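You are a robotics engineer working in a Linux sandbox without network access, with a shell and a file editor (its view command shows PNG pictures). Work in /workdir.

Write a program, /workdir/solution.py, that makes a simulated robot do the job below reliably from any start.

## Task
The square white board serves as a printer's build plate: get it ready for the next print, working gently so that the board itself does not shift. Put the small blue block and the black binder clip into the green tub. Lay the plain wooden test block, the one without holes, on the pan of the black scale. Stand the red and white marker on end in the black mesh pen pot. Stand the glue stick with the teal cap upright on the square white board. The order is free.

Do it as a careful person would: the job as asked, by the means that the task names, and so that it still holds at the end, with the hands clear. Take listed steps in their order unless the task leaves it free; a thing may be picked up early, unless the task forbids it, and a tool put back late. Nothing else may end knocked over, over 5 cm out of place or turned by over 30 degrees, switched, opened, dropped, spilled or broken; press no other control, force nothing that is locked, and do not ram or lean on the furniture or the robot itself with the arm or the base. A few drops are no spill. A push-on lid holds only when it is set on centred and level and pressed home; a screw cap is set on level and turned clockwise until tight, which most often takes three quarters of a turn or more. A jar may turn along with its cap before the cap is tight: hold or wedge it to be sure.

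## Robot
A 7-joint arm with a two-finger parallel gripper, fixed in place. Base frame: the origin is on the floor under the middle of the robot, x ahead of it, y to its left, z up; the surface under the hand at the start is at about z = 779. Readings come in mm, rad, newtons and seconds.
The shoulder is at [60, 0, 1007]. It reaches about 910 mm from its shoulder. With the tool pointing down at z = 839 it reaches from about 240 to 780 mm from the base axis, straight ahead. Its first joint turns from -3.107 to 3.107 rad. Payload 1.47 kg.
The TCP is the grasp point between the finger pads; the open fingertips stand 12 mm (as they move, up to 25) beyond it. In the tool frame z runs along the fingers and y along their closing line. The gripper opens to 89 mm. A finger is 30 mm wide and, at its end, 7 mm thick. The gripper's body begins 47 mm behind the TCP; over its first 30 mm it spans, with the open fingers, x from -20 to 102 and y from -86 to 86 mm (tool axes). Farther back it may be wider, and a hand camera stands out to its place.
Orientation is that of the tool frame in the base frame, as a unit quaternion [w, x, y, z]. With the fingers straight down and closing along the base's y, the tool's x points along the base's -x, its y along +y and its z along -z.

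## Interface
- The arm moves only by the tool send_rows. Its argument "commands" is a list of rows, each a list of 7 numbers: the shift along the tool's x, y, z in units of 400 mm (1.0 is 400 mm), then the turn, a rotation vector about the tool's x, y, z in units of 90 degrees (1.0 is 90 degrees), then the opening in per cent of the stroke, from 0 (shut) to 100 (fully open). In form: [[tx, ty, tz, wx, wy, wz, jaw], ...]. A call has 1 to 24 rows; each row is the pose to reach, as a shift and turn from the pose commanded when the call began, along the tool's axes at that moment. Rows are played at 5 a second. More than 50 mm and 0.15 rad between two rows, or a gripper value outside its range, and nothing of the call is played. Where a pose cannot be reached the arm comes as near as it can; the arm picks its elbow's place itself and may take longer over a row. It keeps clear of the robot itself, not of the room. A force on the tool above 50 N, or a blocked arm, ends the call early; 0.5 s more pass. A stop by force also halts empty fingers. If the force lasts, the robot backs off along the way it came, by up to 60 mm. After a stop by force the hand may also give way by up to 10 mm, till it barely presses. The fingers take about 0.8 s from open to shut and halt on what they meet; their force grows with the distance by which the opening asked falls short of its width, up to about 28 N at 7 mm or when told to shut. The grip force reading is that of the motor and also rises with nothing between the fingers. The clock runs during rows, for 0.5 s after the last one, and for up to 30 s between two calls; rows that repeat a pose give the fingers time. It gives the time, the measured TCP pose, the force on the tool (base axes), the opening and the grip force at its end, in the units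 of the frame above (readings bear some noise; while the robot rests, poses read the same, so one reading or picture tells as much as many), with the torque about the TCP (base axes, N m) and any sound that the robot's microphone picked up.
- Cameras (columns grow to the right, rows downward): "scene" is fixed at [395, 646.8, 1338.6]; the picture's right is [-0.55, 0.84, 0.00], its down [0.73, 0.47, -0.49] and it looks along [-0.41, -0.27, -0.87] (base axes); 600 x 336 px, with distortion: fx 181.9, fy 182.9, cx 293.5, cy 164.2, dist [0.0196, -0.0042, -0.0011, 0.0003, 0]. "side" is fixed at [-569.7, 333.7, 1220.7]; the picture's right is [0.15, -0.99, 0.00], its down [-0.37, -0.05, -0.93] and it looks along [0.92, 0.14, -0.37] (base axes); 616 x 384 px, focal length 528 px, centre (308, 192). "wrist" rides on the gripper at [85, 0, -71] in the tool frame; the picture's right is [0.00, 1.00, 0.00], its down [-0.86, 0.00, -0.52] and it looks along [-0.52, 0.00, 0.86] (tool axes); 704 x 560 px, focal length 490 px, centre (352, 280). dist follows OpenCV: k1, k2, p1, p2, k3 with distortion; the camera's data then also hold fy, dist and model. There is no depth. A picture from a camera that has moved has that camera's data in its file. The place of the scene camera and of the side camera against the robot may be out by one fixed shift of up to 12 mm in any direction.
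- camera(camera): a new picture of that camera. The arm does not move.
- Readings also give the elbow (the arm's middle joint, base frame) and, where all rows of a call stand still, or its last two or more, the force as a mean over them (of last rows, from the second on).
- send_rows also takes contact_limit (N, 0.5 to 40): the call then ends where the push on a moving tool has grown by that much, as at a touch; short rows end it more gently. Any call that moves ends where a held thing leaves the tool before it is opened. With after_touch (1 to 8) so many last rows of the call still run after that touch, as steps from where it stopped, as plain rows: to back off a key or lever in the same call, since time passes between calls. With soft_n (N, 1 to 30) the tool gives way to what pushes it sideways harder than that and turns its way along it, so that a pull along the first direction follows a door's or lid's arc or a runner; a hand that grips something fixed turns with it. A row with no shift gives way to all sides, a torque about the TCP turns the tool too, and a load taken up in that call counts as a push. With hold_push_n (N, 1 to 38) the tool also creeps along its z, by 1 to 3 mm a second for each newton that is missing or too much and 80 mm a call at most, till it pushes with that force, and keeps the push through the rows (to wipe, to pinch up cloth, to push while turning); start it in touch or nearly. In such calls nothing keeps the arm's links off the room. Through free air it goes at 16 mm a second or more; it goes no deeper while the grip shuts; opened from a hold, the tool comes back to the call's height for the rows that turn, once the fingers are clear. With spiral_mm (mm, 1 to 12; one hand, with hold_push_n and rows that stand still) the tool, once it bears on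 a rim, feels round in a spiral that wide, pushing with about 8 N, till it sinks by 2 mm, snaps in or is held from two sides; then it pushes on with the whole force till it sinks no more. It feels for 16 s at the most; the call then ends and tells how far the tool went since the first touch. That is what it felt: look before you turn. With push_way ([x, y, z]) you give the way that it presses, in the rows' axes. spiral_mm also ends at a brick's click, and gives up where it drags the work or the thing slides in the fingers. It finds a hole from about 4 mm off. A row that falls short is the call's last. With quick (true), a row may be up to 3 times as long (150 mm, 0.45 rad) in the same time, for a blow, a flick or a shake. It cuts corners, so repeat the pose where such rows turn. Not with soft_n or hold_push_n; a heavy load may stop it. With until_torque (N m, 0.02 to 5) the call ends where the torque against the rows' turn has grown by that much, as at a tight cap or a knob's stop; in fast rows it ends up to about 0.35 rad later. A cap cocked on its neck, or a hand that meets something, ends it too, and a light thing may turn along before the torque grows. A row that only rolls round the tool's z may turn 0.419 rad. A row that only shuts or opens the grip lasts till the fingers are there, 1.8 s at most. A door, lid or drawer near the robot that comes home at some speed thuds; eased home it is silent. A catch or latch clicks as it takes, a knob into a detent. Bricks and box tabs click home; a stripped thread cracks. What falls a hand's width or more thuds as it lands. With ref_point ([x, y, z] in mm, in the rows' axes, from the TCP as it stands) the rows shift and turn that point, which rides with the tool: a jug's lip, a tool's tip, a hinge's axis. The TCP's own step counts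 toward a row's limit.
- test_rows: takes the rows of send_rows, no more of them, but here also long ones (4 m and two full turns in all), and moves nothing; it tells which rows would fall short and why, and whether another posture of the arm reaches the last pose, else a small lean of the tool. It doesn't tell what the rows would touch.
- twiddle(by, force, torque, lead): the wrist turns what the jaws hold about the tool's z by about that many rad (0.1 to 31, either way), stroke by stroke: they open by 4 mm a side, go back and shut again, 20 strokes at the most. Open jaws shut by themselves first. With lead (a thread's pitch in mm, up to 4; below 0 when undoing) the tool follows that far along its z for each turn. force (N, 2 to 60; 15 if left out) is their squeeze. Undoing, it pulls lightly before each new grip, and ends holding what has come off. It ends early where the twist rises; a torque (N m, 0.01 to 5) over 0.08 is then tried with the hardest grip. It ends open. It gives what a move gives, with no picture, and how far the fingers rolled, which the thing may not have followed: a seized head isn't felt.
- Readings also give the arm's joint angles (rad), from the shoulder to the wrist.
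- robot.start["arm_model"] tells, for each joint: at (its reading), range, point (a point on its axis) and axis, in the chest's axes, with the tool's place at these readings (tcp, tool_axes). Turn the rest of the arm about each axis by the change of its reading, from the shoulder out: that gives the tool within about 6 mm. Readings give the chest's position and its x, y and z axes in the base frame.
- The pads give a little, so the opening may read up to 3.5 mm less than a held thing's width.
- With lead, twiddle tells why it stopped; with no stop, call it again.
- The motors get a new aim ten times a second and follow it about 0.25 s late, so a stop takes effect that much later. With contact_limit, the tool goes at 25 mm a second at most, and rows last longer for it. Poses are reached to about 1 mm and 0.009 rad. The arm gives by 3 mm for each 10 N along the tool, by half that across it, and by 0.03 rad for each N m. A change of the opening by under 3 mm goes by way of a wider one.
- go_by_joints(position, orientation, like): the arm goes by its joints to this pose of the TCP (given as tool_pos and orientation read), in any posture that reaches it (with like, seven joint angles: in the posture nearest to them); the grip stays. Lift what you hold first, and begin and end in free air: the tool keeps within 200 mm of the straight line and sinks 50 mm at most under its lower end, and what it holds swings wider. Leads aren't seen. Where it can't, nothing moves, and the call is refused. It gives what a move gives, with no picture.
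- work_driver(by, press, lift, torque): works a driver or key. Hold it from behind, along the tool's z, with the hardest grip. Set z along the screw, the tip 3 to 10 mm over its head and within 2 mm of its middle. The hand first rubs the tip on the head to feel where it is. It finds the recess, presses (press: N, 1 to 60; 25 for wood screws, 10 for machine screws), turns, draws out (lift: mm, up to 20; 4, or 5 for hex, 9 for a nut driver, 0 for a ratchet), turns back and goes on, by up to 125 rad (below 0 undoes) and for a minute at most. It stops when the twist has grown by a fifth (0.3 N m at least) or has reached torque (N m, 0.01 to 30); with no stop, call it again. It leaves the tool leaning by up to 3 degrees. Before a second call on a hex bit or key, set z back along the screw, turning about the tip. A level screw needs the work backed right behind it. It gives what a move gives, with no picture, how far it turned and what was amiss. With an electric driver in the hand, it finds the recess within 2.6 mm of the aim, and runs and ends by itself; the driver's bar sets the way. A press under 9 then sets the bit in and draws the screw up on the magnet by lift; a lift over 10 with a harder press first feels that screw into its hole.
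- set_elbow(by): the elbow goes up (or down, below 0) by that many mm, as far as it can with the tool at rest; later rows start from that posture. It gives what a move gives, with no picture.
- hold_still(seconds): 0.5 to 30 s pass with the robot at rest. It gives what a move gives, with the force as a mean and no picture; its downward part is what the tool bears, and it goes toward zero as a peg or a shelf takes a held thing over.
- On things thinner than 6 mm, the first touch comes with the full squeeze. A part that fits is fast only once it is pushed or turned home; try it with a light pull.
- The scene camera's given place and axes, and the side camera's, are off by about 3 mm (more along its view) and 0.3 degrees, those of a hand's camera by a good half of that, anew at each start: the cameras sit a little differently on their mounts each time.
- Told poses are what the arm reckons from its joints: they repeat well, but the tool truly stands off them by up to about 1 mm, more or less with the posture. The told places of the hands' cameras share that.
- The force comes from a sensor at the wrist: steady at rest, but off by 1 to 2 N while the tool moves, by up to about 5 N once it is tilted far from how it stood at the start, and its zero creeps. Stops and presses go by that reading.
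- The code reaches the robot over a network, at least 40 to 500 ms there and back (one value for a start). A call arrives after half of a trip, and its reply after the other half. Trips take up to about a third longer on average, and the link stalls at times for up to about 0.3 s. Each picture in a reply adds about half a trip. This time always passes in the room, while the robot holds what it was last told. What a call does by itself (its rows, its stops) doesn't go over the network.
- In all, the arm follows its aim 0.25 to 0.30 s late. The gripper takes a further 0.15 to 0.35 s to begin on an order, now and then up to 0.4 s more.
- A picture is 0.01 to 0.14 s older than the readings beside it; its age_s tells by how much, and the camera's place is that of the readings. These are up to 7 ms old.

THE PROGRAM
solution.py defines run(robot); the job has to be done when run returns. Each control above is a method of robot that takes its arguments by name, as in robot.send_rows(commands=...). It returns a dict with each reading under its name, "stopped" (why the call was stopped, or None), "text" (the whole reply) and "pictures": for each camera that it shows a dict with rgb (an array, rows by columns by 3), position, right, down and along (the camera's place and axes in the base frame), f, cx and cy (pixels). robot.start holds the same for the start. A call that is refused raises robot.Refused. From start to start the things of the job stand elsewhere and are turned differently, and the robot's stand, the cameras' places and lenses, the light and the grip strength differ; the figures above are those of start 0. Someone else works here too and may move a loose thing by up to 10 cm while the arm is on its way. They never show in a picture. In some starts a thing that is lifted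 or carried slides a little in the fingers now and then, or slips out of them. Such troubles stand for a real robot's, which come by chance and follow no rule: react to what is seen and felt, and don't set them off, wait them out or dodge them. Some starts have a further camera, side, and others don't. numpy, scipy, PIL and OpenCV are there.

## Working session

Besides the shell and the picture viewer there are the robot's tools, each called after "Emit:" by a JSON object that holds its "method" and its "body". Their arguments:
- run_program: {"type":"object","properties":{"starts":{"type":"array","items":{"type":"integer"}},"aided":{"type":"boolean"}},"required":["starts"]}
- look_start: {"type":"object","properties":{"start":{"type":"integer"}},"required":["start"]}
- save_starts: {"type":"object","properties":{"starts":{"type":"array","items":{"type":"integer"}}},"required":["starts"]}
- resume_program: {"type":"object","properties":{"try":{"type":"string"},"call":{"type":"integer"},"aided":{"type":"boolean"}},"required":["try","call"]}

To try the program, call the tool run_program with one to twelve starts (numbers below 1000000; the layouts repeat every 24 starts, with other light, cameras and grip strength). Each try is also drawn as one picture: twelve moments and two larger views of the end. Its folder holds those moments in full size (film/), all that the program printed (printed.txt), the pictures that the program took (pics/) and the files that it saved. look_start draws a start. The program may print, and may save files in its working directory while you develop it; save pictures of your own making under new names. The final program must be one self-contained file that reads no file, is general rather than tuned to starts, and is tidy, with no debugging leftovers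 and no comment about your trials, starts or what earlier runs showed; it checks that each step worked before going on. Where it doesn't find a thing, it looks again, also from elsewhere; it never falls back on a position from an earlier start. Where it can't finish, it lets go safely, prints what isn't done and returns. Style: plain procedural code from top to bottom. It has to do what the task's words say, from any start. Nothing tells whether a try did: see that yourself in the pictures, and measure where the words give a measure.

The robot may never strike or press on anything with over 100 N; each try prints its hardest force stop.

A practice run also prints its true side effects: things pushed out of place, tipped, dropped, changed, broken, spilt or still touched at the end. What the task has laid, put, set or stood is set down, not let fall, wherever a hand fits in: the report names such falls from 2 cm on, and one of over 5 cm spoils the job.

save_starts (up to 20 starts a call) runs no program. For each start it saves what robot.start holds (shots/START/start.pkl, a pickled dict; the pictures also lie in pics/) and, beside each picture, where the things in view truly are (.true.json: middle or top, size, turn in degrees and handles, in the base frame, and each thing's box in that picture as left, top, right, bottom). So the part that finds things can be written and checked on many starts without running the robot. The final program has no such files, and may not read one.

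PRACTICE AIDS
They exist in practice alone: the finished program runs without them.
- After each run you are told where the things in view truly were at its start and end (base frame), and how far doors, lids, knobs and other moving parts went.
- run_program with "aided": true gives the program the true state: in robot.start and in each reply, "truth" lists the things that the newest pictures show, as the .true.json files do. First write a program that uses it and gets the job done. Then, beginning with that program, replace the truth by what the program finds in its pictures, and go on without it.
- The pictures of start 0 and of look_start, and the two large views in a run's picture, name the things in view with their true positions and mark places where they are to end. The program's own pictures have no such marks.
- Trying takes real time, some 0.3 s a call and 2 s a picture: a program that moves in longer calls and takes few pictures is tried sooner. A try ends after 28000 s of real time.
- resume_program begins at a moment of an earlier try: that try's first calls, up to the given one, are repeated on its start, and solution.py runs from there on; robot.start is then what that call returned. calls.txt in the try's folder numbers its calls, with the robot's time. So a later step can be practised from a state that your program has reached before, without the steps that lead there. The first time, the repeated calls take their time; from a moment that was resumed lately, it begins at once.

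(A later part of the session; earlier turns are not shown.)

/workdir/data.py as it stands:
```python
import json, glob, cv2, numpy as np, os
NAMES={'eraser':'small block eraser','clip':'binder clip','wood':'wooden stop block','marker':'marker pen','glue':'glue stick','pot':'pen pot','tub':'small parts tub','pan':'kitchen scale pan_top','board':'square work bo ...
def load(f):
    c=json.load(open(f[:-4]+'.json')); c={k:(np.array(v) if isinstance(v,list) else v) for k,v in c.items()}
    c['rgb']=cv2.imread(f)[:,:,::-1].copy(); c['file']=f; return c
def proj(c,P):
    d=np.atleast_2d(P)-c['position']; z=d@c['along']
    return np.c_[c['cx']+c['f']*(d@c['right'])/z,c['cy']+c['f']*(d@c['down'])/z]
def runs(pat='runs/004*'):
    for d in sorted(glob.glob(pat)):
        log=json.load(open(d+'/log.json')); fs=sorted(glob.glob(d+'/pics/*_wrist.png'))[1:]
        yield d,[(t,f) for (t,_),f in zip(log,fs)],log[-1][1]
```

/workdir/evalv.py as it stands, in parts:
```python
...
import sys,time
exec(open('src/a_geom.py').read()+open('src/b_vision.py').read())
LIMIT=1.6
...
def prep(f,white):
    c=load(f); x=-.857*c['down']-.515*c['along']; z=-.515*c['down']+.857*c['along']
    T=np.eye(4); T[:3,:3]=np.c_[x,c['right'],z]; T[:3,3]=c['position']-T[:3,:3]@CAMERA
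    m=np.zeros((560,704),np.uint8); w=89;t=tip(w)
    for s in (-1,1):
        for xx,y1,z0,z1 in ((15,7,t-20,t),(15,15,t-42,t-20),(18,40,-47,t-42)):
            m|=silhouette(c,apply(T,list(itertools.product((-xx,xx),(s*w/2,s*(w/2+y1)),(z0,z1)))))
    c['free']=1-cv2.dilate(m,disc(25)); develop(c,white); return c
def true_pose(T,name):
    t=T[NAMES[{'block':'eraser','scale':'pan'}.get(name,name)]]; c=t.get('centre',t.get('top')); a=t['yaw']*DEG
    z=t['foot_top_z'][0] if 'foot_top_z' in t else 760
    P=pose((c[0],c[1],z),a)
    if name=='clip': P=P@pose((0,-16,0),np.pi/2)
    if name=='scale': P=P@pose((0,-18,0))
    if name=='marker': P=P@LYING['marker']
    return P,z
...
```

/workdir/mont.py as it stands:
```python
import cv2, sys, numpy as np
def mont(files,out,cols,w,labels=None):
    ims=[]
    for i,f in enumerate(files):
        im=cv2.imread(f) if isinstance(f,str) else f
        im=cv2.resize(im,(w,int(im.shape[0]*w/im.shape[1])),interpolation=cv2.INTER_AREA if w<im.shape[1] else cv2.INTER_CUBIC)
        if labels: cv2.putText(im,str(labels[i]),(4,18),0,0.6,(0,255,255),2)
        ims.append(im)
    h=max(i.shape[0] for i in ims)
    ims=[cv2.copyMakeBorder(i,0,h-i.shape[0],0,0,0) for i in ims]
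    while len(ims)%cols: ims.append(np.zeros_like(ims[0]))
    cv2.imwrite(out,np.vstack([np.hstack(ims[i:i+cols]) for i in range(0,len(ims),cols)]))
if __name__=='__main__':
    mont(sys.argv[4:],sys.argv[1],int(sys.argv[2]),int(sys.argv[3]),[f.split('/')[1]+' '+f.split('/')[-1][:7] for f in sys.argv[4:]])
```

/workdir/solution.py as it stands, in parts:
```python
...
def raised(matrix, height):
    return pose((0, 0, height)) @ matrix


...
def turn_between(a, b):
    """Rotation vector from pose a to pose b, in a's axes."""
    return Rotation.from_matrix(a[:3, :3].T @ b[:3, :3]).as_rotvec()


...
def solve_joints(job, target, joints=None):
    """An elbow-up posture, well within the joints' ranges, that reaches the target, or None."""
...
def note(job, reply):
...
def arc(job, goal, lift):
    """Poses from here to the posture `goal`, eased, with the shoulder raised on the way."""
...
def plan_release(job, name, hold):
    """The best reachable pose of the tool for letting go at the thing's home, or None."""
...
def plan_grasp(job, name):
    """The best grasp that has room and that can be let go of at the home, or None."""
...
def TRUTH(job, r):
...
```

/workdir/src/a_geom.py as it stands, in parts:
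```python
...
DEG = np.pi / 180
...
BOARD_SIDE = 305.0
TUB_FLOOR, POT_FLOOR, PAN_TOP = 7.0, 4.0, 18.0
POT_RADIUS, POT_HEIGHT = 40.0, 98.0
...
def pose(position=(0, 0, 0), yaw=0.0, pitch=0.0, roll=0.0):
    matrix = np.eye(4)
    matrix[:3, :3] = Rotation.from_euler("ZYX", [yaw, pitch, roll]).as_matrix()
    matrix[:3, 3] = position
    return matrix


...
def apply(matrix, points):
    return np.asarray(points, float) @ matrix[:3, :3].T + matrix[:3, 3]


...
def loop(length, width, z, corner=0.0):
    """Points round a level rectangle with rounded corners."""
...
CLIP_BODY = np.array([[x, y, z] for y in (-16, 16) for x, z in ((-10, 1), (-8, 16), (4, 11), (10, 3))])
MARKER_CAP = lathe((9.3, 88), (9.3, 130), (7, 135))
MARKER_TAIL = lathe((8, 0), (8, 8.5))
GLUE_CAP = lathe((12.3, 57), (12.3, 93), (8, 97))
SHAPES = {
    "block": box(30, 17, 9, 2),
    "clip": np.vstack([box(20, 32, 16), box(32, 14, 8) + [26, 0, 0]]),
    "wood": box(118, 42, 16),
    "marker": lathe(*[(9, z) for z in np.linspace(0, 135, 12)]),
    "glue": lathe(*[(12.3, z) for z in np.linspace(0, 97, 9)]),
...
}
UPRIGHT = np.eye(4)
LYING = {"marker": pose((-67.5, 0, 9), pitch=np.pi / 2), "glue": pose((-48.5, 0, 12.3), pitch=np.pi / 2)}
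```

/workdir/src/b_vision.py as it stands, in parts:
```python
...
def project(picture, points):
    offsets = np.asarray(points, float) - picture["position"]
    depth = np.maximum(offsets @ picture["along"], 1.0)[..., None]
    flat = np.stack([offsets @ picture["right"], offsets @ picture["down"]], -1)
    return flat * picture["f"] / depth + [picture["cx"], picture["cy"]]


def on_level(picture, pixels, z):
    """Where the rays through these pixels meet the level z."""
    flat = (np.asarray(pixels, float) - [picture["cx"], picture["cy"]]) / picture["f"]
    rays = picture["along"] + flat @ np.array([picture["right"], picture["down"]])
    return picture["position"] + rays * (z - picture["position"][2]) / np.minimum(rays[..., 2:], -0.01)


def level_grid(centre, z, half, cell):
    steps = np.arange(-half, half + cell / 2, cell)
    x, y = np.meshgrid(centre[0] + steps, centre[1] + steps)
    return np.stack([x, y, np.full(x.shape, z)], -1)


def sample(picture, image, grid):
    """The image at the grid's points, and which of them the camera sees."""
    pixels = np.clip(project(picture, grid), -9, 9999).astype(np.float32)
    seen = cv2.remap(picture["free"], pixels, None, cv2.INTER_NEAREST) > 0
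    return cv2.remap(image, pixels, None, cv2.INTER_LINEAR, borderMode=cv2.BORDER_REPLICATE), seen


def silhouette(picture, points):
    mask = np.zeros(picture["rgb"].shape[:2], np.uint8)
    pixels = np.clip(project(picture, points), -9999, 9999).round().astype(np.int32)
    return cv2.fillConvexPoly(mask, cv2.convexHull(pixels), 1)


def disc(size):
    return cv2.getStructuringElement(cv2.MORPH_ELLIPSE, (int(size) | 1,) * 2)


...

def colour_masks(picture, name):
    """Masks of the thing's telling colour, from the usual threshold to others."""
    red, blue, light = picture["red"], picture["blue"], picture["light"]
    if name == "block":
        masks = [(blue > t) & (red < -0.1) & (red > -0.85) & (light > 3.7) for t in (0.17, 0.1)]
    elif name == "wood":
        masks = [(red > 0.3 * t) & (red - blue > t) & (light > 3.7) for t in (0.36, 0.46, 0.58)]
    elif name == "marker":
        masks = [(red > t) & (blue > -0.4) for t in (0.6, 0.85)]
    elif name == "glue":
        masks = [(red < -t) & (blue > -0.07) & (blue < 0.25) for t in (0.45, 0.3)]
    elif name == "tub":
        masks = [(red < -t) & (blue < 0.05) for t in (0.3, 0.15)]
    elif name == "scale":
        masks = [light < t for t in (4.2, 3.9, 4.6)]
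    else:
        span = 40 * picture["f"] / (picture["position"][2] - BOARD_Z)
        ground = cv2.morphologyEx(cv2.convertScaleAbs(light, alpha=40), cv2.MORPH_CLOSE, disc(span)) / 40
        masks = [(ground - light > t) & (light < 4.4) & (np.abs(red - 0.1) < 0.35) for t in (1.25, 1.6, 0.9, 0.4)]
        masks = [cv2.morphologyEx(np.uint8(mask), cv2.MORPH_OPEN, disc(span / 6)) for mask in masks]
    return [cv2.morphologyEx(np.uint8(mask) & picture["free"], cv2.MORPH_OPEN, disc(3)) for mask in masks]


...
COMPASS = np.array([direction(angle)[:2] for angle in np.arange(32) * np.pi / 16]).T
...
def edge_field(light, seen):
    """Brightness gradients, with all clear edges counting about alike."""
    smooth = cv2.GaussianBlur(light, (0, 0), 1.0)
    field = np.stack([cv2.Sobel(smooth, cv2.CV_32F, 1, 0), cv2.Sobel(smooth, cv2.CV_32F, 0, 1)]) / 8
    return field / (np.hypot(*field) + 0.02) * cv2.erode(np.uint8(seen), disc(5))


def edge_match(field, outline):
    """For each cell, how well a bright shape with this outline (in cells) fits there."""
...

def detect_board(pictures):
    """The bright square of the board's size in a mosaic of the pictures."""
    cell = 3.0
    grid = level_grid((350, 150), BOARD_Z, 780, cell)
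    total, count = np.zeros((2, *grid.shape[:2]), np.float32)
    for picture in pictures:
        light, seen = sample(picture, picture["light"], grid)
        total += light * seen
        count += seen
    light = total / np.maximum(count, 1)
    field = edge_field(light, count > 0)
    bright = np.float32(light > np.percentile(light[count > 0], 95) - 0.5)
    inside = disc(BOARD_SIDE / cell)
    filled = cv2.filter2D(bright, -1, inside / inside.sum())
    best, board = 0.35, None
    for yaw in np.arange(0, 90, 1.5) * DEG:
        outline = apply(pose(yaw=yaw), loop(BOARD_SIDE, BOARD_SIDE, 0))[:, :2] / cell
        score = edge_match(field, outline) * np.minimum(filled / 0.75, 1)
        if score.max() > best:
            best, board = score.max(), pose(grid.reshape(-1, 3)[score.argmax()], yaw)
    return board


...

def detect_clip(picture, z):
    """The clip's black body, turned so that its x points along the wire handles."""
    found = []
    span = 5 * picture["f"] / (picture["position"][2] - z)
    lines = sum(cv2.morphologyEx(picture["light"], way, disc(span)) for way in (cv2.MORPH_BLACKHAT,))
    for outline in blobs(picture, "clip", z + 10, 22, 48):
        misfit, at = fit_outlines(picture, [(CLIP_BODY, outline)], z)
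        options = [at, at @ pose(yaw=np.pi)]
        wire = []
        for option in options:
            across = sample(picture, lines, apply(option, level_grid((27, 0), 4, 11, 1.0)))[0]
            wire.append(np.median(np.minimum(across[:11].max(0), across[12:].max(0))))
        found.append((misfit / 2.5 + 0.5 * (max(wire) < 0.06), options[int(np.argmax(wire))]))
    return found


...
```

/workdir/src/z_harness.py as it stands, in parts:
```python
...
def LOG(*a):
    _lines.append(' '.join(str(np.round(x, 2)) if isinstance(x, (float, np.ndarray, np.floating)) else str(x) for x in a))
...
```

```bash
cd /workdir && python events.py runs/006_start109 runs/006_start117 runs/006_start113 runs/006_start115 | cut -c1-200; grep -n "=====" runs/006_start109/log.txt
```

```text
runs/006_start109
  #50 t65.9 slide clip [-35  -3  97]->[-36  -2  20] tilt0 z792 o16.8 ff28.1 touch
  #108 t140.3 left marker [502 497 868] by [ -5   2 -74] tilt18 dist 53->152
  #118 t156.6 moved marker [497 499 794] by [-45 -28   0] tilt18 dist 104->79
  #131 t171.7 left marker [452 469 864] by [  3  -2 -70] tilt0 dist 24->151
runs/006_start117
  #7 t12.3 moved clip [225 609 793] by [ 33 -55   0] tilt0 dist 95->65
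  #25 t40.1 moved tub [ -9 600 787] by [2 7 0] tilt0 dist 16->16
  #109 t163.9 left marker [313 426 870] by [ -1   1 -76] tilt0 dist 54->180
  #123 t187.4 left marker [312 428 794] by [-14   5   0] tilt45 dist 53->108
  #126 t189.5 STOP z889 o0.0 the held thing left the tool; the commanded pose is now the measured one
runs/006_start113
  #51 t66.5 slide clip [-35  -1  97]->[-35  -1  19] tilt0 z791 o16.8 ff28.2 touch
  #66 t82.0 moved wood [403 629 793] by [ 56 -54   0] tilt0 dist 97->68
runs/006_start115
  #16 t23.9 slide clip [-15   0  17]->[-15   0  20] tilt0 z867 o32.0 ff27.8
  #46 t61.5 slide clip [-34   0  97]->[-35   0  19] tilt0 z791 o16.9 ff28.0 touch
  #70 t91.2 slide wood [ 1  0 23]->[-1  0 28] tilt1 z881 o42.1 ff27.5
  #104 t137.0 STOP z905 o0.0 stopped in row 8: the held thing left the tool; the commanded pose is now the measured one
  #104 t137.0 left marker [ 528 -113  976] by [   7   -1 -132] tilt116 dist 52->74
  #127 t160.7 STOP z938 o0.0 stopped in row 7: the held thing left the tool; the commanded pose is now the measured one
  #127 t160.7 left glue [ 620 -177  902] by [  56   -2 -109] tilt88 dist 33->134
11:===== clip
46:===== block
77:===== wood
109:===== marker
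136:===== marker
164:===== glue
```

View /workdir/start0/pics/000_wrist.png

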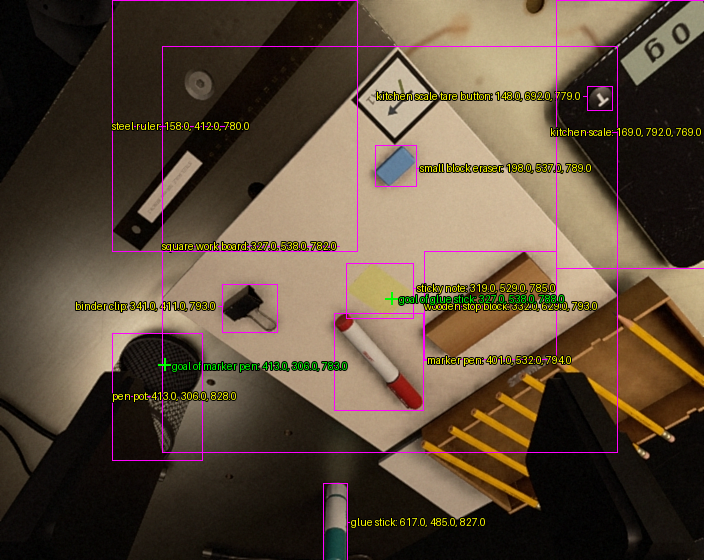

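```bash
cd /workdir && sed -n 109,165p runs/006_start109/log.txt | cut -c1-190; grep -n -A32 "===== marker" runs/006_start117/log.txt | cut -c1-190 | head -64
```

```text
===== marker
  #89 send_rows 14 t113.8 [481.0, 469.1, 990.3] o88.9 F[0.9, 0.3, 0.7] q[1.0, 0.2, -0.1, 2.0, 0.1, 0.5, -0.0]  
  #90 camera pic34
marker cost 0
  #92 send_rows 24 t119.8 [468.6, 470.4, 915.0] o88.9 F[0.9, 0.3, 0.3] q[0.7, 0.4, 0.1, 1.9, -0.2, 0.6, -2.0]  
  #93 send_rows 12 t122.9 [463.8, 467.4, 889.6] o88.9 F[0.8, 0.0, 0.7] q[0.7, 0.4, 0.2, 1.8, -0.2, 0.7, -2.7]  
  #94 camera pic35
  #95 send_rows 2 t124.8 [464.8, 467.4, 859.6] o38.6 F[0.7, 0.2, 0.5] q[0.7, 0.5, 0.2, 1.8, -0.3, 0.6, -2.7]  
  #96 send_rows 10 t128.5 [464.8, 467.3, 814.1] o38.6 F[0.7, -0.1, 0.6] q[0.7, 0.5, 0.2, 1.9, -0.3, 0.5, -2.7] stopped in row 10: the force on the tool changed by as much as was asked; the c
touch -0.51
  #97 send_rows 1 t129.4 [464.9, 467.4, 816.1] o38.6 F[0.8, 0.0, 0.3] q[0.7, 0.5, 0.2, 1.9, -0.3, 0.5, -2.7]  
  #98 camera pic36
  #99 send_rows 2 t131.3 [465.0, 467.4, 816.1] o19.9 F[0.7, -0.2, 0.2] q[0.7, 0.5, 0.2, 1.9, -0.3, 0.5, -2.7]  
      true marker [503, 497, 795, -143, 4]
  #100 camera pic37
  #101 send_rows 4 t133.1 [464.0, 467.0, 889.9] o19.9 F[1.2, 0.2, 0.3] q[0.6, 0.4, 0.3, 1.8, -0.3, 0.7, -2.7]  
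      true marker [502, 497, 868, -143, 4]
  #102 camera pic38
  #103 test would fall short: row 17, 18, 19, 20, 21, 22, 23, 24 (row 17: joint 1, 7 at its end (1 is at the shoulder); short by 4.0 mm and 1.728 rad; another posture of the arm reaches the 
  REFUSED go_by_joints it found no way there; nothing moved
  #104 camera pic39
  #105 camera pic40
  #106 camera pic41
  #108 send_rows 24 t140.3 [476.9, 471.9, 1016.3] o88.9 F[1.2, 0.4, 0.4] q[0.8, 0.2, 0.0, 1.8, -0.1, 0.6, -0.7]  
      true marker [497, 499, 794, -144, 18]
  #109 send_rows 12 t143.4 [477.6, 469.7, 1061.7] o88.9 F[1.2, 0.3, 0.8] q[0.9, 0.1, -0.0, 1.8, 0.0, 0.6, 0.0]  
  #110 camera pic42
===== marker
  #112 send_rows 6 t145.7 [472.6, 471.7, 986.0] o88.9 F[1.0, 0.7, 1.0] q[1.0, 0.2, -0.1, 2.0, 0.1, 0.4, -0.0]  
  #113 camera pic43
marker cost 0
  #115 send_rows 24 t151.6 [461.6, 473.3, 912.2] o88.9 F[1.1, -0.2, 0.6] q[0.7, 0.4, 0.2, 1.9, -0.2, 0.6, -2.0]  
  #116 send_rows 12 t154.7 [457.2, 470.7, 886.2] o88.9 F[0.9, -0.1, 0.5] q[0.6, 0.4, 0.3, 1.8, -0.3, 0.7, -2.7]  
  #117 camera pic44
  #118 send_rows 2 t156.6 [457.5, 470.1, 856.5] o39.4 F[0.8, 0.0, 0.4] q[0.6, 0.5, 0.3, 1.8, -0.4, 0.6, -2.6]  
      true marker [452, 471, 794, -145, 18]
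  #119 send_rows 10 t159.9 [457.8, 470.9, 813.9] o39.4 F[0.5, -0.1, 0.9] q[0.6, 0.5, 0.3, 1.9, -0.4, 0.5, -2.6] stopped in row 8: the force on the tool changed by as much as was asked; the c
touch 2.29
  #120 send_rows 1 t160.8 [457.9, 470.9, 816.2] o39.4 F[0.6, -0.3, 0.4] q[0.6, 0.5, 0.3, 1.9, -0.4, 0.5, -2.6]  
  #121 camera pic45
  #122 send_rows 2 t162.7 [457.9, 471.0, 816.1] o16.8 F[0.7, -0.2, 0.3] q[0.6, 0.5, 0.3, 1.9, -0.4, 0.5, -2.6]  
      true marker [452, 470, 794, -144, 20]
  #123 camera pic46
  #124 send_rows 4 t164.4 [457.7, 469.4, 886.8] o16.8 F[1.2, 0.3, 0.4] q[0.6, 0.4, 0.3, 1.8, -0.3, 0.7, -2.7]  
      true marker [452, 469, 864, -144, 20]
  #125 camera pic47
  #126 test would fall short: row 17, 18, 19, 20, 21, 22, 23, 24 (row 17: joint 1, 7 at its end (1 is at the shoulder); short by 4.0 mm and 1.745 rad; another posture of the arm reaches the 
  REFUSED go_by_joints it found no way there; nothing moved
  #127 camera pic48
  #128 camera pic49
  #129 camera pic50
  #131 send_rows 24 t171.7 [437.8, 451.6, 1013.2] o88.9 F[0.8, 0.3, 0.3] q[0.7, 0.1, 0.2, 2.0, -0.1, 0.6, -0.7]  
      true marker [455, 467, 794, -144, 0]
  #132 send_rows 12 t174.8 [429.3, 441.7, 1057.6] o88.9 F[1.2, 0.4, 0.7] q[0.7, -0.0, 0.1, 2.0, 0.0, 0.6, 0.0]  
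  #133 camera pic51
===== glue
  #135 send_rows 11 t178.0 [463.3, 153.7, 1025.9] o88.9 F[1.3, 0.0, 0.8] q[0.5, -0.4, -0.1, 2.4, -0.1, 0.8, 0.1]  
108:===== marker
109-  #91 camera pic34
110-marker cost 0
111-  #93 send_rows 24 t141.1 [264.6, 418.1, 891.9] o88.9 F[0.3, 0.0, -0.3] q[1.0, -0.0, 0.2, 2.3, -0.3, 0.7, -2.0]  
112-  #94 send_rows 2 t142.4 [265.7, 411.6, 889.3] o88.9 F[0.3, 0.1, -0.3] q[1.0, -0.0, 0.2, 2.4, -0.3, 0.7, -2.0]  
113-  #95 camera pic35
114-  #96 send_rows 2 t144.8 [264.0, 411.3, 859.1] o38.5 F[0.2, 0.3, -0.3] q[1.0, 0.0, 0.2, 2.4, -0.4, 0.6, -1.9]  
115-  #97 send_rows 10 t148.7 [264.7, 411.0, 812.0] o38.5 F[0.3, -0.2, 0.3] q[1.0, 0.2, 0.2, 2.4, -0.5, 0.5, -1.8] stopped in row 10: the force on the tool changed by as much as was asked; t
116-touch -2.61
117-  #98 send_rows 1 t149.8 [264.8, 410.9, 814.2] o38.5 F[0.3, -0.1, -0.4] q[1.0, 0.2, 0.2, 2.4, -0.5, 0.5, -1.8]  
118-  #99 camera pic36
119-  #100 send_rows 2 t152.3 [264.8, 410.9, 814.1] o20.0 F[0.3, -0.2, -0.2] q[1.0, 0.2, 0.2, 2.4, -0.5, 0.5, -1.8]  
120-  #101 camera pic37
121-  #102 send_rows 4 t154.6 [264.8, 411.7, 890.4] o20.0 F[0.2, -0.4, -0.3] q[1.0, -0.0, 0.2, 2.4, -0.3, 0.7, -2.0]  
122-      true marker [313, 426, 870, -165, 1]
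123-  #103 camera pic38
124-  #104 test would fall short: row 19, 20, 21, 22, 23, 24 (row 19: joint 1, 7 at its end (1 is at the shoulder); short by 2.0 mm and 1.466 rad; another posture of the arm reaches the last
125-  REFUSED go_by_joints it found no way there; nothing moved
126-  #105 camera pic39
127-  #106 camera pic40
128-  #107 camera pic41
129-  #109 send_rows 24 t163.9 [293.9, 400.9, 1046.8] o88.9 F[0.4, 0.2, -0.4] q[0.8, -0.4, 0.3, 2.4, 0.1, 0.7, -0.3]  
130-      true marker [312, 427, 794, -167, 0]
131-  #110 send_rows 6 t166.0 [296.1, 396.6, 1065.4] o88.9 F[0.4, 0.0, -0.3] q[0.7, -0.4, 0.3, 2.4, 0.2, 0.7, -0.2]  
132-  #111 camera pic42
133:===== marker
134-  #112 camera pic43
135-marker cost 0
136-  #114 send_rows 24 t173.4 [267.4, 416.3, 904.4] o88.9 F[0.2, 0.2, -0.4] q[0.9, -0.0, 0.2, 2.3, -0.3, 0.7, -1.8]  
137-  #115 send_rows 5 t175.3 [264.3, 416.6, 889.0] o88.9 F[0.5, 0.1, -0.5] q[0.9, 0.0, 0.2, 2.3, -0.3, 0.7, -1.9]  
138-  #116 camera pic44
139-  #117 send_rows 2 t177.7 [264.0, 415.7, 860.0] o39.2 F[0.1, -0.1, -0.1] q[0.9, 0.0, 0.2, 2.4, -0.4, 0.6, -1.9]  
140-  #118 send_rows 10 t181.7 [265.0, 415.8, 812.0] o39.2 F[0.5, -0.1, 0.1] q[0.9, 0.2, 0.2, 2.4, -0.5, 0.5, -1.8] stopped in row 10: the force on the tool changed by as much as was asked; 
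141-touch -2.61
142-  #119 send_rows 1 t182.8 [265.0, 415.9, 814.3] o39.2 F[0.3, -0.2, -0.3] q[0.9, 0.2, 0.2, 2.4, -0.5, 0.5, -1.8]  
143-  #120 camera pic45
144-  #121 send_rows 2 t185.1 [265.0, 416.0, 814.3] o20.0 F[0.1, -0.1, -0.4] q[0.9, 0.2, 0.2, 2.4, -0.5, 0.5, -1.8]  
145-  #122 camera pic46
146-  #123 send_rows 4 t187.4 [264.4, 415.9, 890.0] o0.0 F[0.5, 0.1, -0.5] q[0.9, -0.0, 0.3, 2.3, -0.3, 0.7, -1.9]  
147-      true marker [298, 433, 794, -166, 45]
148-  #124 camera pic47
149-      true marker [297, 435, 793, -166, 54]
150-  #125 test would fall short: row 19, 20, 21, 22, 23, 24 (row 19: joint 1, 7 at its end (1 is at the shoulder); short by 2.0 mm and 1.466 rad; another posture of the arm reaches the last
151-  #126 go_by_joints 0 t189.5 [264.5, 415.5, 889.4] o0.0 F[0.1, -0.2, -0.9] q[0.9, -0.0, 0.3, 2.3, -0.3, 0.7, -1.9] the held thing left the tool; the commanded pose is now the measured on
152-  #127 camera pic48
153-  #128 camera pic49
154-  #129 camera pic50
155-  #130 camera pic51
156-===== glue
157-  #132 send_rows 24 t197.9 [423.2, 270.0, 993.3] o88.4 F[0.3, 0.3, -0.6] q[0.5, -0.3, 0.1, 2.4, -0.0, 0.7, -0.5]  
158-  #133 send_rows 11 t201.1 [452.1, 213.6, 1025.9] o88.4 F[0.1, 0.1, -0.7] q[0.4, -0.4, 0.1, 2.5, 0.1, 0.7, -0.0]  
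159-  #134 camera pic52
160-cpu 4.95
```

```bash
cd /workdir && cat > /tmp/t1.py <<'E'
exec(open('solution.py').read())
import pickle,json
for d,n in (('runs/006_start109',101),('runs/006_start117',102)):
    C=json.load(open(d+'/calls.json'))
    st=pickle.load(open('shots/13/start.pkl','rb'))
    job={"arm": {k: np.array(v) for k, v in st["arm_model"].items()},"chest": np.array(st["chest position"]), "things": {}, "held": None, "jaw": 0}
    for c in C[:n-8]: TRUTH(job,{'truth':list(c['truth'].values())})
    tool,hold=plan_grasp(job,'marker'); note(job,C[n]); rel=plan_release(job,'marker',hold)
    goal=solve_joints(job,raised(rel,125)); path=arc(job,goal,0)[1:]
    spaced = [path[int(i)] for i in np.linspace(len(path) - 1, 0, min(len(path), 24))[::-1]]
    print(goal.round(1),[round(float(np.linalg.norm(turn_between(job['tool'],a))),2) for a in spaced])
E
python /tmp/t1.py; f=$(ls runs/006_start110/pics/*_wrist.png); echo $f | wc -w; grep -E "=====|camera" runs/006_start110/log.txt | tr -d '\n' | cut -c1-1500
```

```text
[ 1.2 -0.1  0.1  2.4 -1.1  1.7  2.3] [0.01, 0.03, 0.09, 0.23, 0.35, 0.48, 0.73, 0.91, 1.21, 1.42, 1.64, 1.97, 2.2, 2.52, 2.74, 2.94, 3.07, 2.9, 2.68, 2.56, 2.46, 2.35, 2.31, 2.28]
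[ 1.2 -0.1  0.1  2.3 -1.3  1.5  2.3] [0.01, 0.04, 0.11, 0.2, 0.33, 0.47, 0.64, 0.83, 1.03, 1.24, 1.47, 1.69, 1.92, 2.15, 2.37, 2.58, 2.78, 2.97, 3.13, 3.01, 2.9, 2.81, 2.75, 2.71]
56
===== clip  #4 camera pic1  #7 camera pic2  #11 camera pic3  #13 camera pic4  #15 camera pic5  #18 camera pic6  #21 camera pic7  #23 camera pic8  #25 camera pic9  #27 camera pic10  #30 camera pic11===== block  #33 camera pic12  #36 camera pic13  #40 camera pic14  #42 camera pic15  #44 camera pic16  #47 camera pic17  #50 camera pic18  #52 camera pic19  #54 camera pic20  #56 camera pic21  #59 camera pic22===== wood  #62 camera pic23  #65 camera pic24  #70 camera pic25  #72 camera pic26  #74 camera pic27  #77 camera pic28  #80 camera pic29  #82 camera pic30  #84 camera pic31  #86 camera pic32  #89 camera pic33===== marker  #92 camera pic34  #96 camera pic35  #100 camera pic36  #102 camera pic37  #104 camera pic38  #108 camera pic39  #111 camera pic40  #113 camera pic41  #115 camera pic42  #117 camera pic43  #120 camera pic44===== glue  #123 camera pic45  #126 camera pic46  #129 camera pic47  #131 camera pic48  #133 camera pic49  #136 camera pic50  #139 camera pic51  #141 camera pic52  #143 camera pic53  #145 camera pic54  #148 camera pic55
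```

```bash
cd /workdir && f=($(ls runs/006_start110/pics/*_wrist.png)); L=""; for b in 0 11 22 33 44; do for k in 2 3 5 6 8 10; do L="$L ${f[$((b+k))]}"; done; done; python mont.py v/a.jpg 6 330 $L
```

```text
(no output)
```

View /workdir/v/a.jpg

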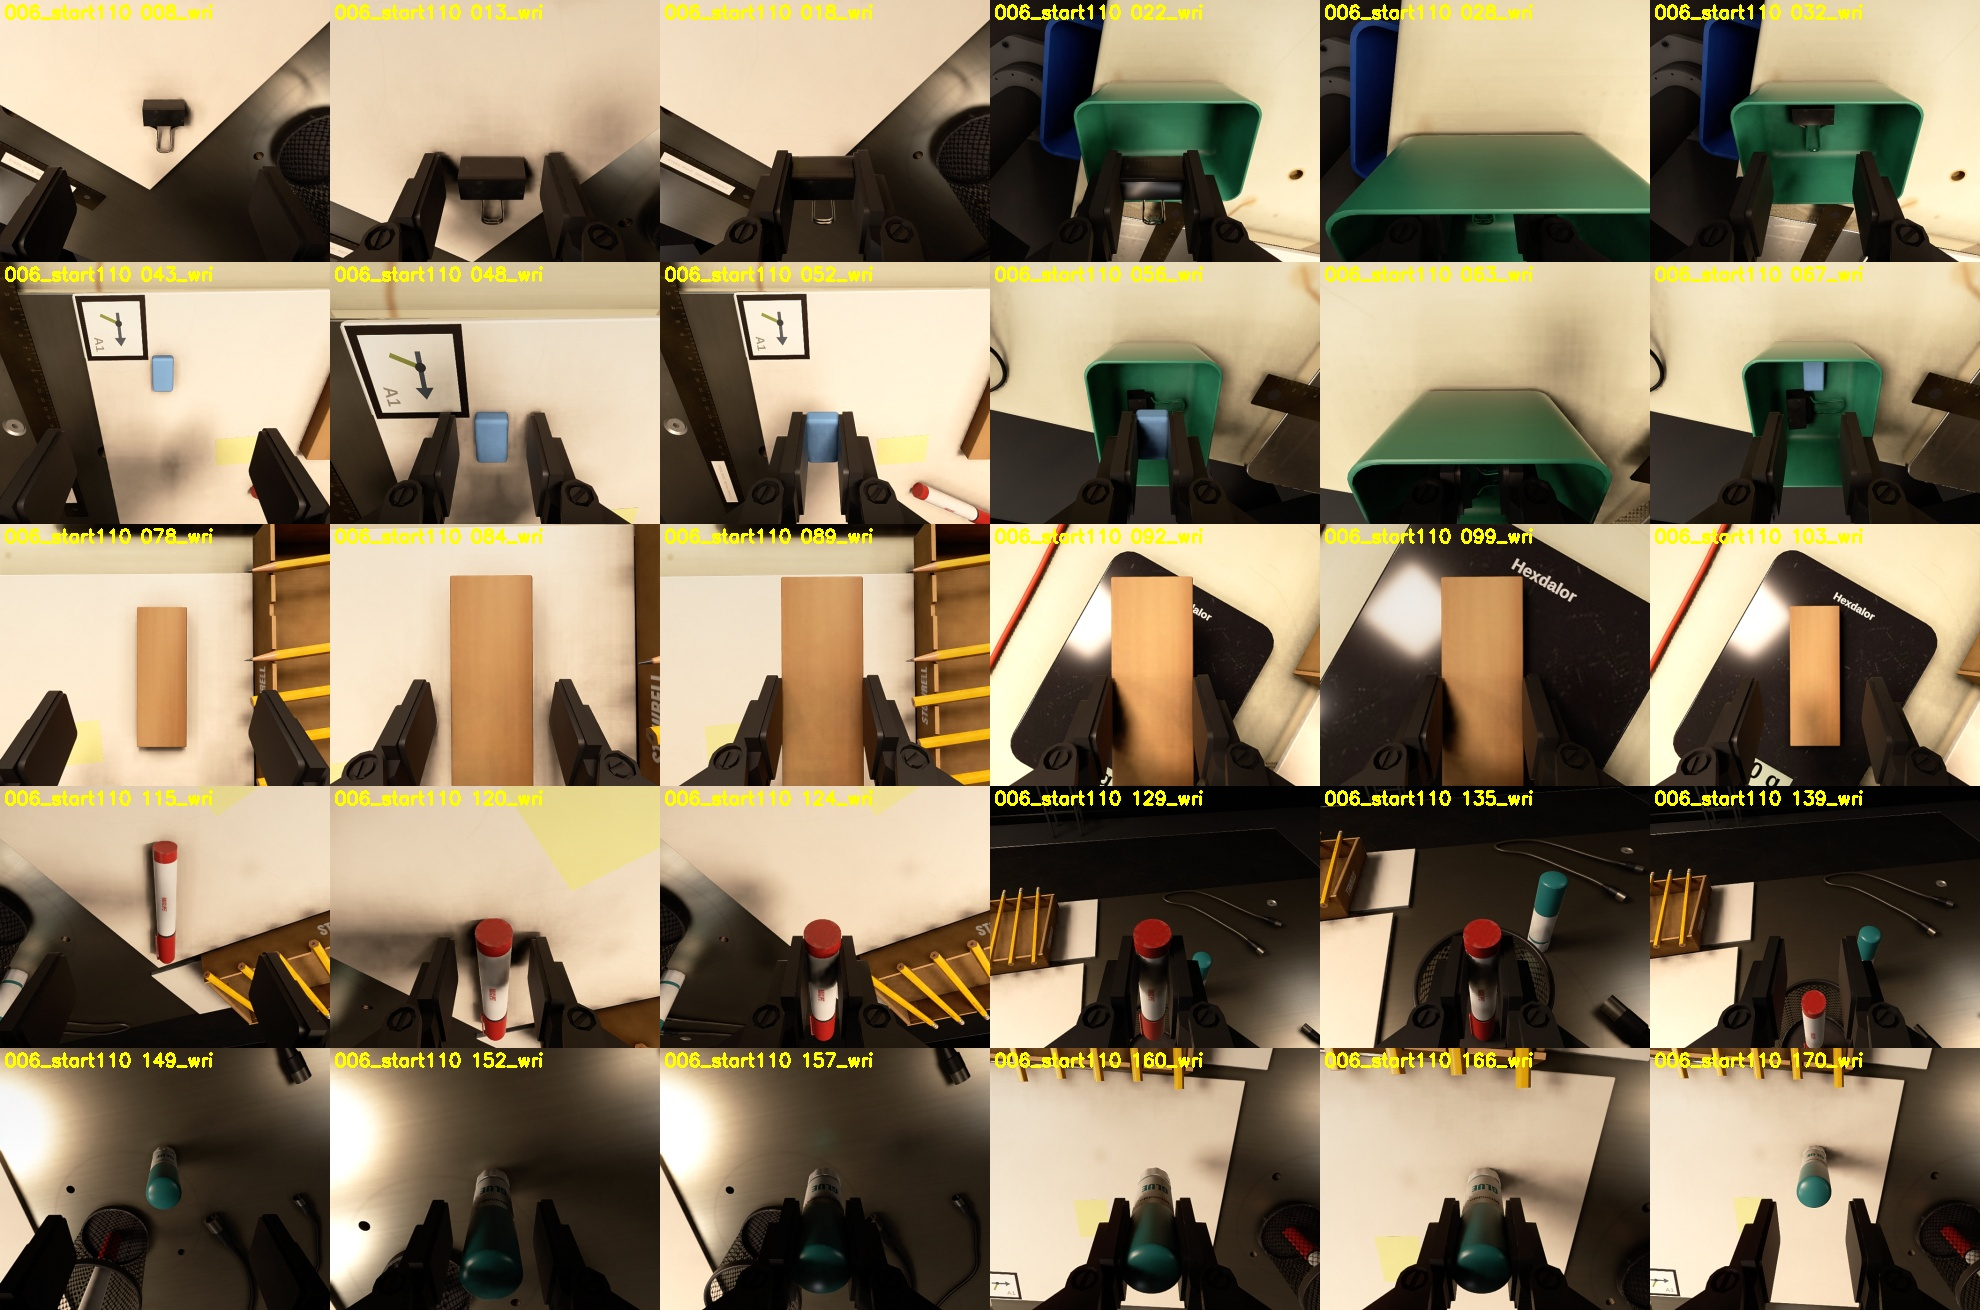

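```bash
cd /workdir && cp -r src src_aided && python - <<'E'
import re
a=open('src/a_geom.py').read()
a=a.replace("TUB_FLOOR, POT_FLOOR, PAN_TOP = 7.0, 4.0, 18.0","TUB_FLOOR, POT_FLOOR, PAN_TOP = 4.0, 4.0, 18.0")
a=a.replace("UPRIGHT = np.eye(4)\n",'''COLOURED = {"clip": [CLIP_BODY], "marker": [MARKER_CAP, MARKER_TAIL], "glue": [GLUE_CAP]}
UPRIGHT = np.eye(4)
''')
open('src/a_geom.py','w').write(a)
b=open('src/b_vision.py').read()
old=b[b.index("def detect_board"):b.index("def detect_clip")]
new='''def detect_slab(pictures, length, width, z, shade):
    """The pose of a bright (shade 1) or dark (-1) rectangle in a mosaic of the pictures, or None."""
    cell = 3.0
    grid = level_grid((300, 150), z, 810, cell)
    total, count = np.zeros((2, *grid.shape[:2]), np.float32)
    for picture in pictures:
        light, seen = sample(picture, picture["light"], grid)
        total += shade * light * seen
        count += seen
    if not count.any():
        return None
    tone = total / np.maximum(count, 1)
    field = edge_field(tone, count > 0)
    alike = np.float32((count > 0) & (tone > np.percentile(tone[count > 0], [30, 95] if shade > 0 else [5, 70]).mean()))
    inside = disc(min(length, width) / cell)
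    filled = cv2.filter2D(alike, -1, inside / inside.sum())
    best, slab = 0.35, None
    for yaw in np.arange(0, 90 if length == width else 180, 1.5) * DEG:
        outline = apply(pose(yaw=yaw), loop(length, width, 0))[:, :2] / cell
        score = edge_match(field, outline) * np.minimum(filled / 0.75, 1)
        if score.max() > best:
            best, slab = score.max(), pose(grid.reshape(-1, 3)[score.argmax()], yaw)
    LOG('slab', length, best)
    return slab


def detect_pot(picture, z):
    """The pot shows as two dark circles, its foot and its rim."""
    cell = 1.5
    centre = on_level(picture, (picture["cx"], picture["cy"]), z + POT_HEIGHT / 2)
    score = 1
    for radius, height in ((POT_RADIUS - 2, 4), (POT_RADIUS, POT_HEIGHT - 2)):
        grid = level_grid(centre, z + height, 400, cell)
        field = edge_field(*sample(picture, picture["light"], grid))
        score = score * np.sqrt(np.maximum(-edge_match(field, COMPASS.T * radius / cell), 0.01))
    x, y, _ = grid.reshape(-1, 3)[score.argmax()]
    return [(0.4 / score.max(), pose((x, y, z)))]


'''
b=b.replace(old,new)
b=b.replace("def colour_masks(",'''def contrast(picture, name, at):
    """How far the thing's telling colour stands out from its surroundings, if it is at this pose."""
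    red, blue = picture["red"], picture["blue"]
    tint = {"block": blue, "wood": red - blue, "marker": red, "glue": -red, "tub": -red}.get(name, -picture["light"])
    inside = np.max([silhouette(picture, apply(at, part)) for part in COLOURED.get(name, [SHAPES[name]])], axis=0)
    depth = cv2.distanceTransform(inside, cv2.DIST_L2, 3) - cv2.distanceTransform(1 - inside, cv2.DIST_L2, 3)
    depth *= np.linalg.norm(middle(name, at) - picture["position"]) / picture["f"]
    core, ring = (depth > 2) & (picture["free"] > 0), (np.abs(depth + 7) < 4) & (picture["free"] > 0)
    if min(core.sum(), ring.sum()) < 30:
        return None
    return np.percentile(tint[core], 25) - np.percentile(tint[ring], 40)


def colour_masks(''')
b=b.replace("def contrast(",'''def middle(name, at):
    """The middle of the part by which the thing is known."""
    points = np.vstack(COLOURED.get(name, [SHAPES[name]]))
    return apply(at, (points.min(0) + points.max(0)) / 2)


def contrast(''')
open('src/b_vision.py','w').write(b)
E
cat > /tmp/t2.py <<'E'
import sys; sys.path.insert(0,'.')
import evalv
from evalv import *
evalv.LOG=lambda *a: print(round(float(a[2]),2),end=' ')
for d,fs,T in runs():
    pics=[prep(f,np.full(3,200.)) for t,f in fs]
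    B=true_pose(T,'board')[0]; S=true_pose(T,'scale')[0]; P=true_pose(T,'pot')[0]
    t0=time.time(); b=detect_slab(pics[:9],305,305,785,1); s=detect_slab(pics[:9],170,220,776,-1)
    c=sorted([(round(float(x[0]),2),int(np.linalg.norm(x[1][:2,3]-P[:2,3]))) for p in pics[:9] for x in detect_pot(p,779)])
    own=[(round(float(x[0]),2),int(np.linalg.norm(x[1][:2,3]-P[:2,3]))) for p,(t,f) in zip(pics,fs) if t=='pen pot' for x in detect_pot(p,779)]
    print(d[-2:],np.round(b[:2,3]-B[:2,3]),None if s is None else np.round(s[:2,3]-S[:2,3]),round(time.time()-t0,1),c[:5],own)
E
python /tmp/t2.py
```

```text
0.71 0.59 48 [0. 2.] [ 5. -3.] 5.9 [(0.89, 416), (0.94, 654), (0.97, 270), (1.11, 448), (1.15, 6)] []
0.72 0.88 49 [-1. -1.] [ 1. -5.] 6.3 [(0.55, 2), (0.78, 5), (0.96, 557), (1.01, 696), (1.02, 4)] [(0.63, 1)]
0.78 0.87 50 [-3.  4.] [-5. -2.] 5.8 [(0.77, 4), (0.89, 587), (0.9, 498), (1.02, 607), (1.08, 687)] []
0.69 0.85 51 [-3. -4.] [ 2. -9.] 6.2 [(0.61, 2), (0.87, 402), (0.91, 536), (0.99, 679), (1.02, 501)] [(0.58, 4)]
0.72 0.52 52 [-2.  0.] [ 6. -2.] 6.1 [(0.61, 2), (0.85, 716), (0.86, 1), (0.89, 3), (0.94, 467)] [(0.68, 1)]
0.69 0.88 53 [-2. -1.] [ 3. -3.] 5.9 [(0.55, 2), (0.72, 0), (0.89, 349), (0.95, 693), (1.09, 576)] [(0.63, 1)]
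0.68 0.89 54 [-5.  1.] [-0. -4.] 5.5 [(0.79, 1), (0.79, 520), (0.81, 541), (0.84, 413), (0.98, 3)] [(0.6, 3)]
0.73 0.86 55 [ 0. -1.] [ 2. -6.] 5.4 [(0.65, 3), (0.75, 2), (0.97, 370), (1.0, 691), (1.06, 501)] []
0.72 0.77 56 [-3.  2.] [ 2. -3.] 5.0 [(0.86, 1), (0.87, 343), (0.91, 607), (0.93, 190), (1.07, 499)] []
0.75 0.88 57 [0. 1.] [-2. -2.] 5.5 [(0.6, 3), (0.71, 1), (0.93, 521), (0.97, 587), (1.07, 676)] [(0.58, 2)]
0.74 0.82 58 [0. 1.] [-2. -5.] 5.2 [(0.92, 571), (0.97, 636), (1.08, 490), (1.11, 104), (1.15, 532)] []
0.75 0.85 59 [-3. -1.] [ 2. -6.] 6.0 [(0.68, 5), (0.79, 2), (0.84, 563), (0.87, 6), (0.94, 739)] [(0.67, 3)]
```

```bash
cd /workdir && cat > /tmp/t3.py <<'E'
import sys; sys.path.insert(0,'.')
from evalv import *
from mont import mont
ims=[];lab=[]
for d,fs,T in runs():
    if d[-2:] not in ('48','58','56','54','50'): continue
    P=true_pose(T,'pot')[0]; n=0
    for t,f in fs:
        p=load(f); u,v=project(p,P[:3,3]+[0,0,50]).astype(int)
        if 20<u<684 and 20<v<540 and n<6:
            im=cv2.copyMakeBorder(p['rgb'][:,:,::-1],150,150,150,150,0)[v+30:v+270,u+30:u+270]
            ims.append(np.uint8(255*(im/255)**.55)); lab.append(f'{d[-2:]} {t[:6]} {u},{v}'); n+=1
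mont(ims,'v/a.jpg',7,240,lab)
E
python /tmp/t3.py
```

```text
(no output)
```

View /workdir/v/a.jpg

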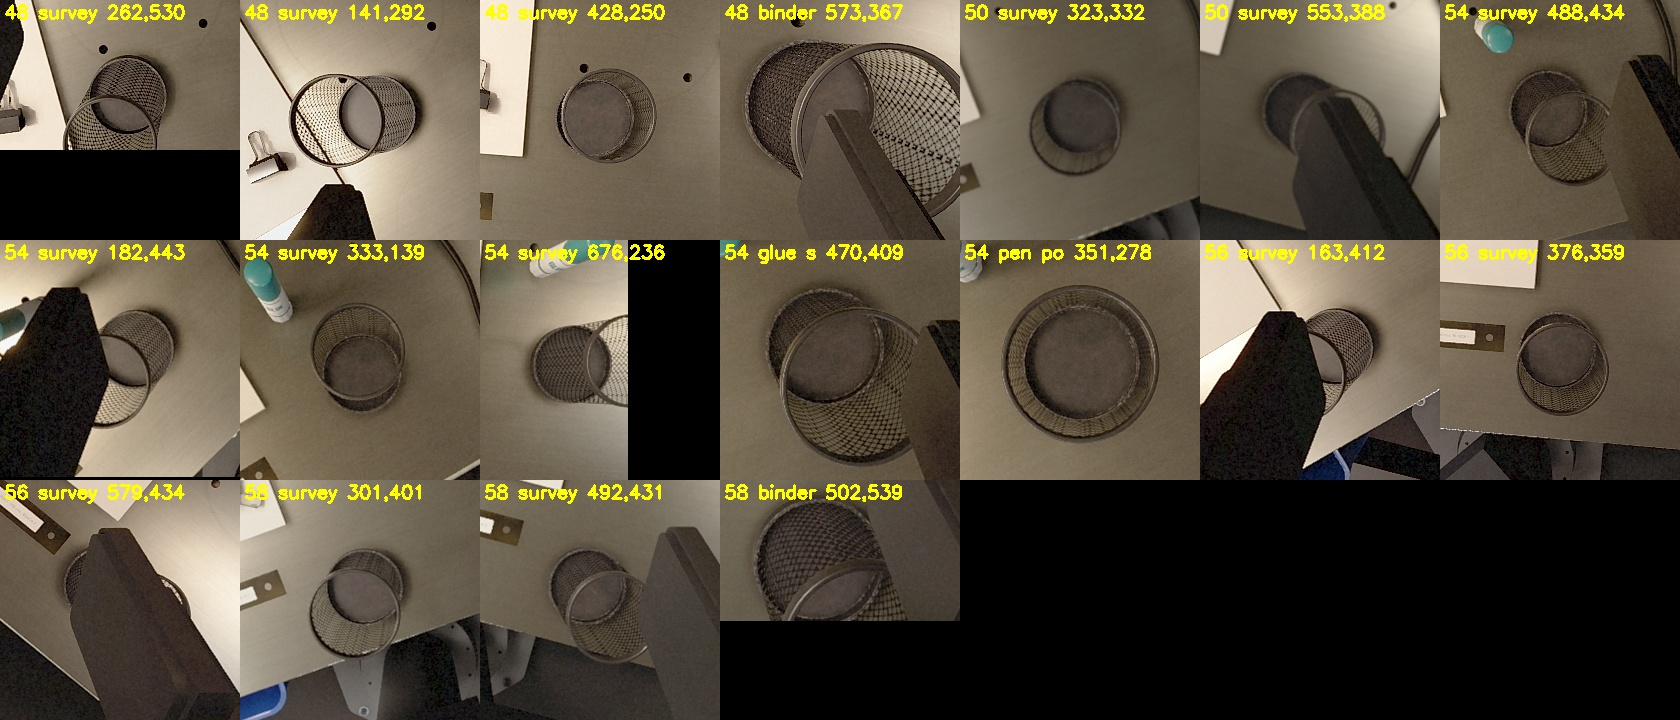

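```bash
cd /workdir && cat > /tmp/t4.py <<'E'
import sys; sys.path.insert(0,'.')
from evalv import *
def ring_match(field, radius, band):
    half=int(radius+band)+2
    y,x=np.mgrid[-half:half+1,-half:half+1]
    w=np.float32(np.abs(np.hypot(x,y)-radius)<band); w/=w.sum(); a=2*np.arctan2(y,x)
    gx,gy=field
    return cv2.filter2D(gx*gx-gy*gy,-1,w*np.cos(a))+cv2.filter2D(2*gx*gy,-1,w*np.sin(a))
def ef(light, seen, s,eps):
    smooth = cv2.GaussianBlur(light, (0, 0), s)
    field = np.stack([cv2.Sobel(smooth, cv2.CV_32F, 1, 0), cv2.Sobel(smooth, cv2.CV_32F, 0, 1)]) / 8
    return field / (np.hypot(*field) + eps) * cv2.erode(np.uint8(seen), disc(5))
def dp(picture,z,mode):
    cell=1.5
    centre = on_level(picture, (picture["cx"], picture["cy"]), z + POT_HEIGHT / 2)
    eps=mode[1]
    g0=level_grid(centre,z+4,400,cell); f0=ef(*sample(picture,picture['light'],g0),1,eps)
    g1=level_grid(centre,z+96,400,cell); f1=ef(*sample(picture,picture['light'],g1),1,eps)
    foot=-edge_match(f0,COMPASS.T*39/cell) if mode[0] else ring_match(f0,38.5/cell,3/cell)
    rim=ring_match(f1,38.5/cell,3/cell)
    score=np.sqrt(np.maximum(foot,.01)*np.maximum(rim,.01))
    return score.max(),g0.reshape(-1,3)[score.argmax()]
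for mode in ((1,.02),(0,.02),(0,.005),(1,.005)):
  print(mode); TT=[];FF=[];OW=[]
  for d,fs,T in runs():
    P=true_pose(T,'pot')[0]; c=[]
    for t,f in fs:
        if t not in('survey','pen pot'): continue
        s,x=dp(prep(f,np.full(3,200.)),779,mode); e=np.linalg.norm(x[:2]-P[:2,3])
        (c if t=='survey' else OW).append((round(float(s),2),int(e)))
    TT.append(max([0]+[s for s,e in c if e<15])); FF.append(max([s for s,e in c if e>=15]))
  print(' true',TT,'\n false',FF,'\n own',OW)
E
python /tmp/t4.py
```

```text
(1, 0.02)
 true [0.56, 0.65, 0.57, 0.54, 0.59, 0.64, 0.51, 0.63, 0.49, 0.61, 0.55, 0.63] 
 false [0.41, 0.34, 0.37, 0.36, 0.38, 0.36, 0.4, 0.37, 0.36, 0.37, 0.32, 0.37] 
 own [(0.57, 3), (0.58, 3), (0.47, 1), (0.54, 1), (0.53, 3), (0.58, 3), (0.48, 3)]
(0, 0.02)
 true [0.6, 0.53, 0.5, 0.48, 0.58, 0.59, 0.42, 0.59, 0.45, 0.52, 0.52, 0.58] 
 false [0.41, 0.34, 0.3, 0.34, 0.31, 0.37, 0.33, 0.35, 0.43, 0.44, 0.4, 0.4] 
 own [(0.5, 3), (0.51, 3), (0.52, 1), (0.54, 2), (0.52, 2), (0.52, 3), (0.52, 0)]
(0, 0.005)
 true [0.68, 0.66, 0.65, 0.58, 0.69, 0.72, 0.55, 0.71, 0.58, 0.65, 0.64, 0.71] 
 false [0.5, 0.48, 0.46, 0.47, 0.4, 0.5, 0.46, 0.49, 0.57, 0.62, 0.54, 0.54] 
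 own [(0.66, 3), (0.67, 4), (0.66, 2), (0.68, 2), (0.66, 3), (0.67, 3), (0.66, 0)]
(1, 0.005)
 true [0.64, 0.77, 0.69, 0.67, 0.7, 0.76, 0.64, 0.73, 0.6, 0.7, 0.67, 0.75] 
 false [0.54, 0.51, 0.51, 0.46, 0.5, 0.48, 0.5, 0.52, 0.51, 0.45, 0.44, 0.51] 
 own [(0.7, 3), (0.71, 3), (0.56, 1), (0.67, 1), (0.65, 4), (0.72, 3), (0.57, 4)]
```

```bash
cd /workdir && f=($(ls runs/006_start115/pics/*_wrist.png)); grep -E "=====|camera" runs/006_start115/log.txt | tail -32 | tr -d '\n' | cut -c1-900; n=${#f[@]}; echo; echo $n; python mont.py v/a.jpg 4 440 ${f[41]} ${f[42]} ${f[43]} ${f[44]} ${f[$((n-14))]} ${f[$((n-13))]} ${f[$((n-12))]} ${f[$((n-11))]} ${f[$((n-10))]} ${f[$((n-9))]} ${f[$((n-4))]} ${f[$((n-1))]}
```

```text
  #89 camera pic35  #93 camera pic36  #95 camera pic37  #97 camera pic38  #100 camera pic39  #103 camera pic40  #105 camera pic41  #107 camera pic42  #109 camera pic43  #112 camera pic44===== glue  #115 camera pic45  #118 camera pic46  #121 camera pic47  #123 camera pic48  #125 camera pic49  #128 camera pic50  #129 camera pic51  #130 camera pic52  #133 camera pic53===== glue  #136 camera pic54  #139 camera pic55  #143 camera pic56  #145 camera pic57  #147 camera pic58  #151 camera pic59  #154 camera pic60  #157 camera pic61  #159 camera pic62  #161 camera pic63  #164 camera pic64

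65
```

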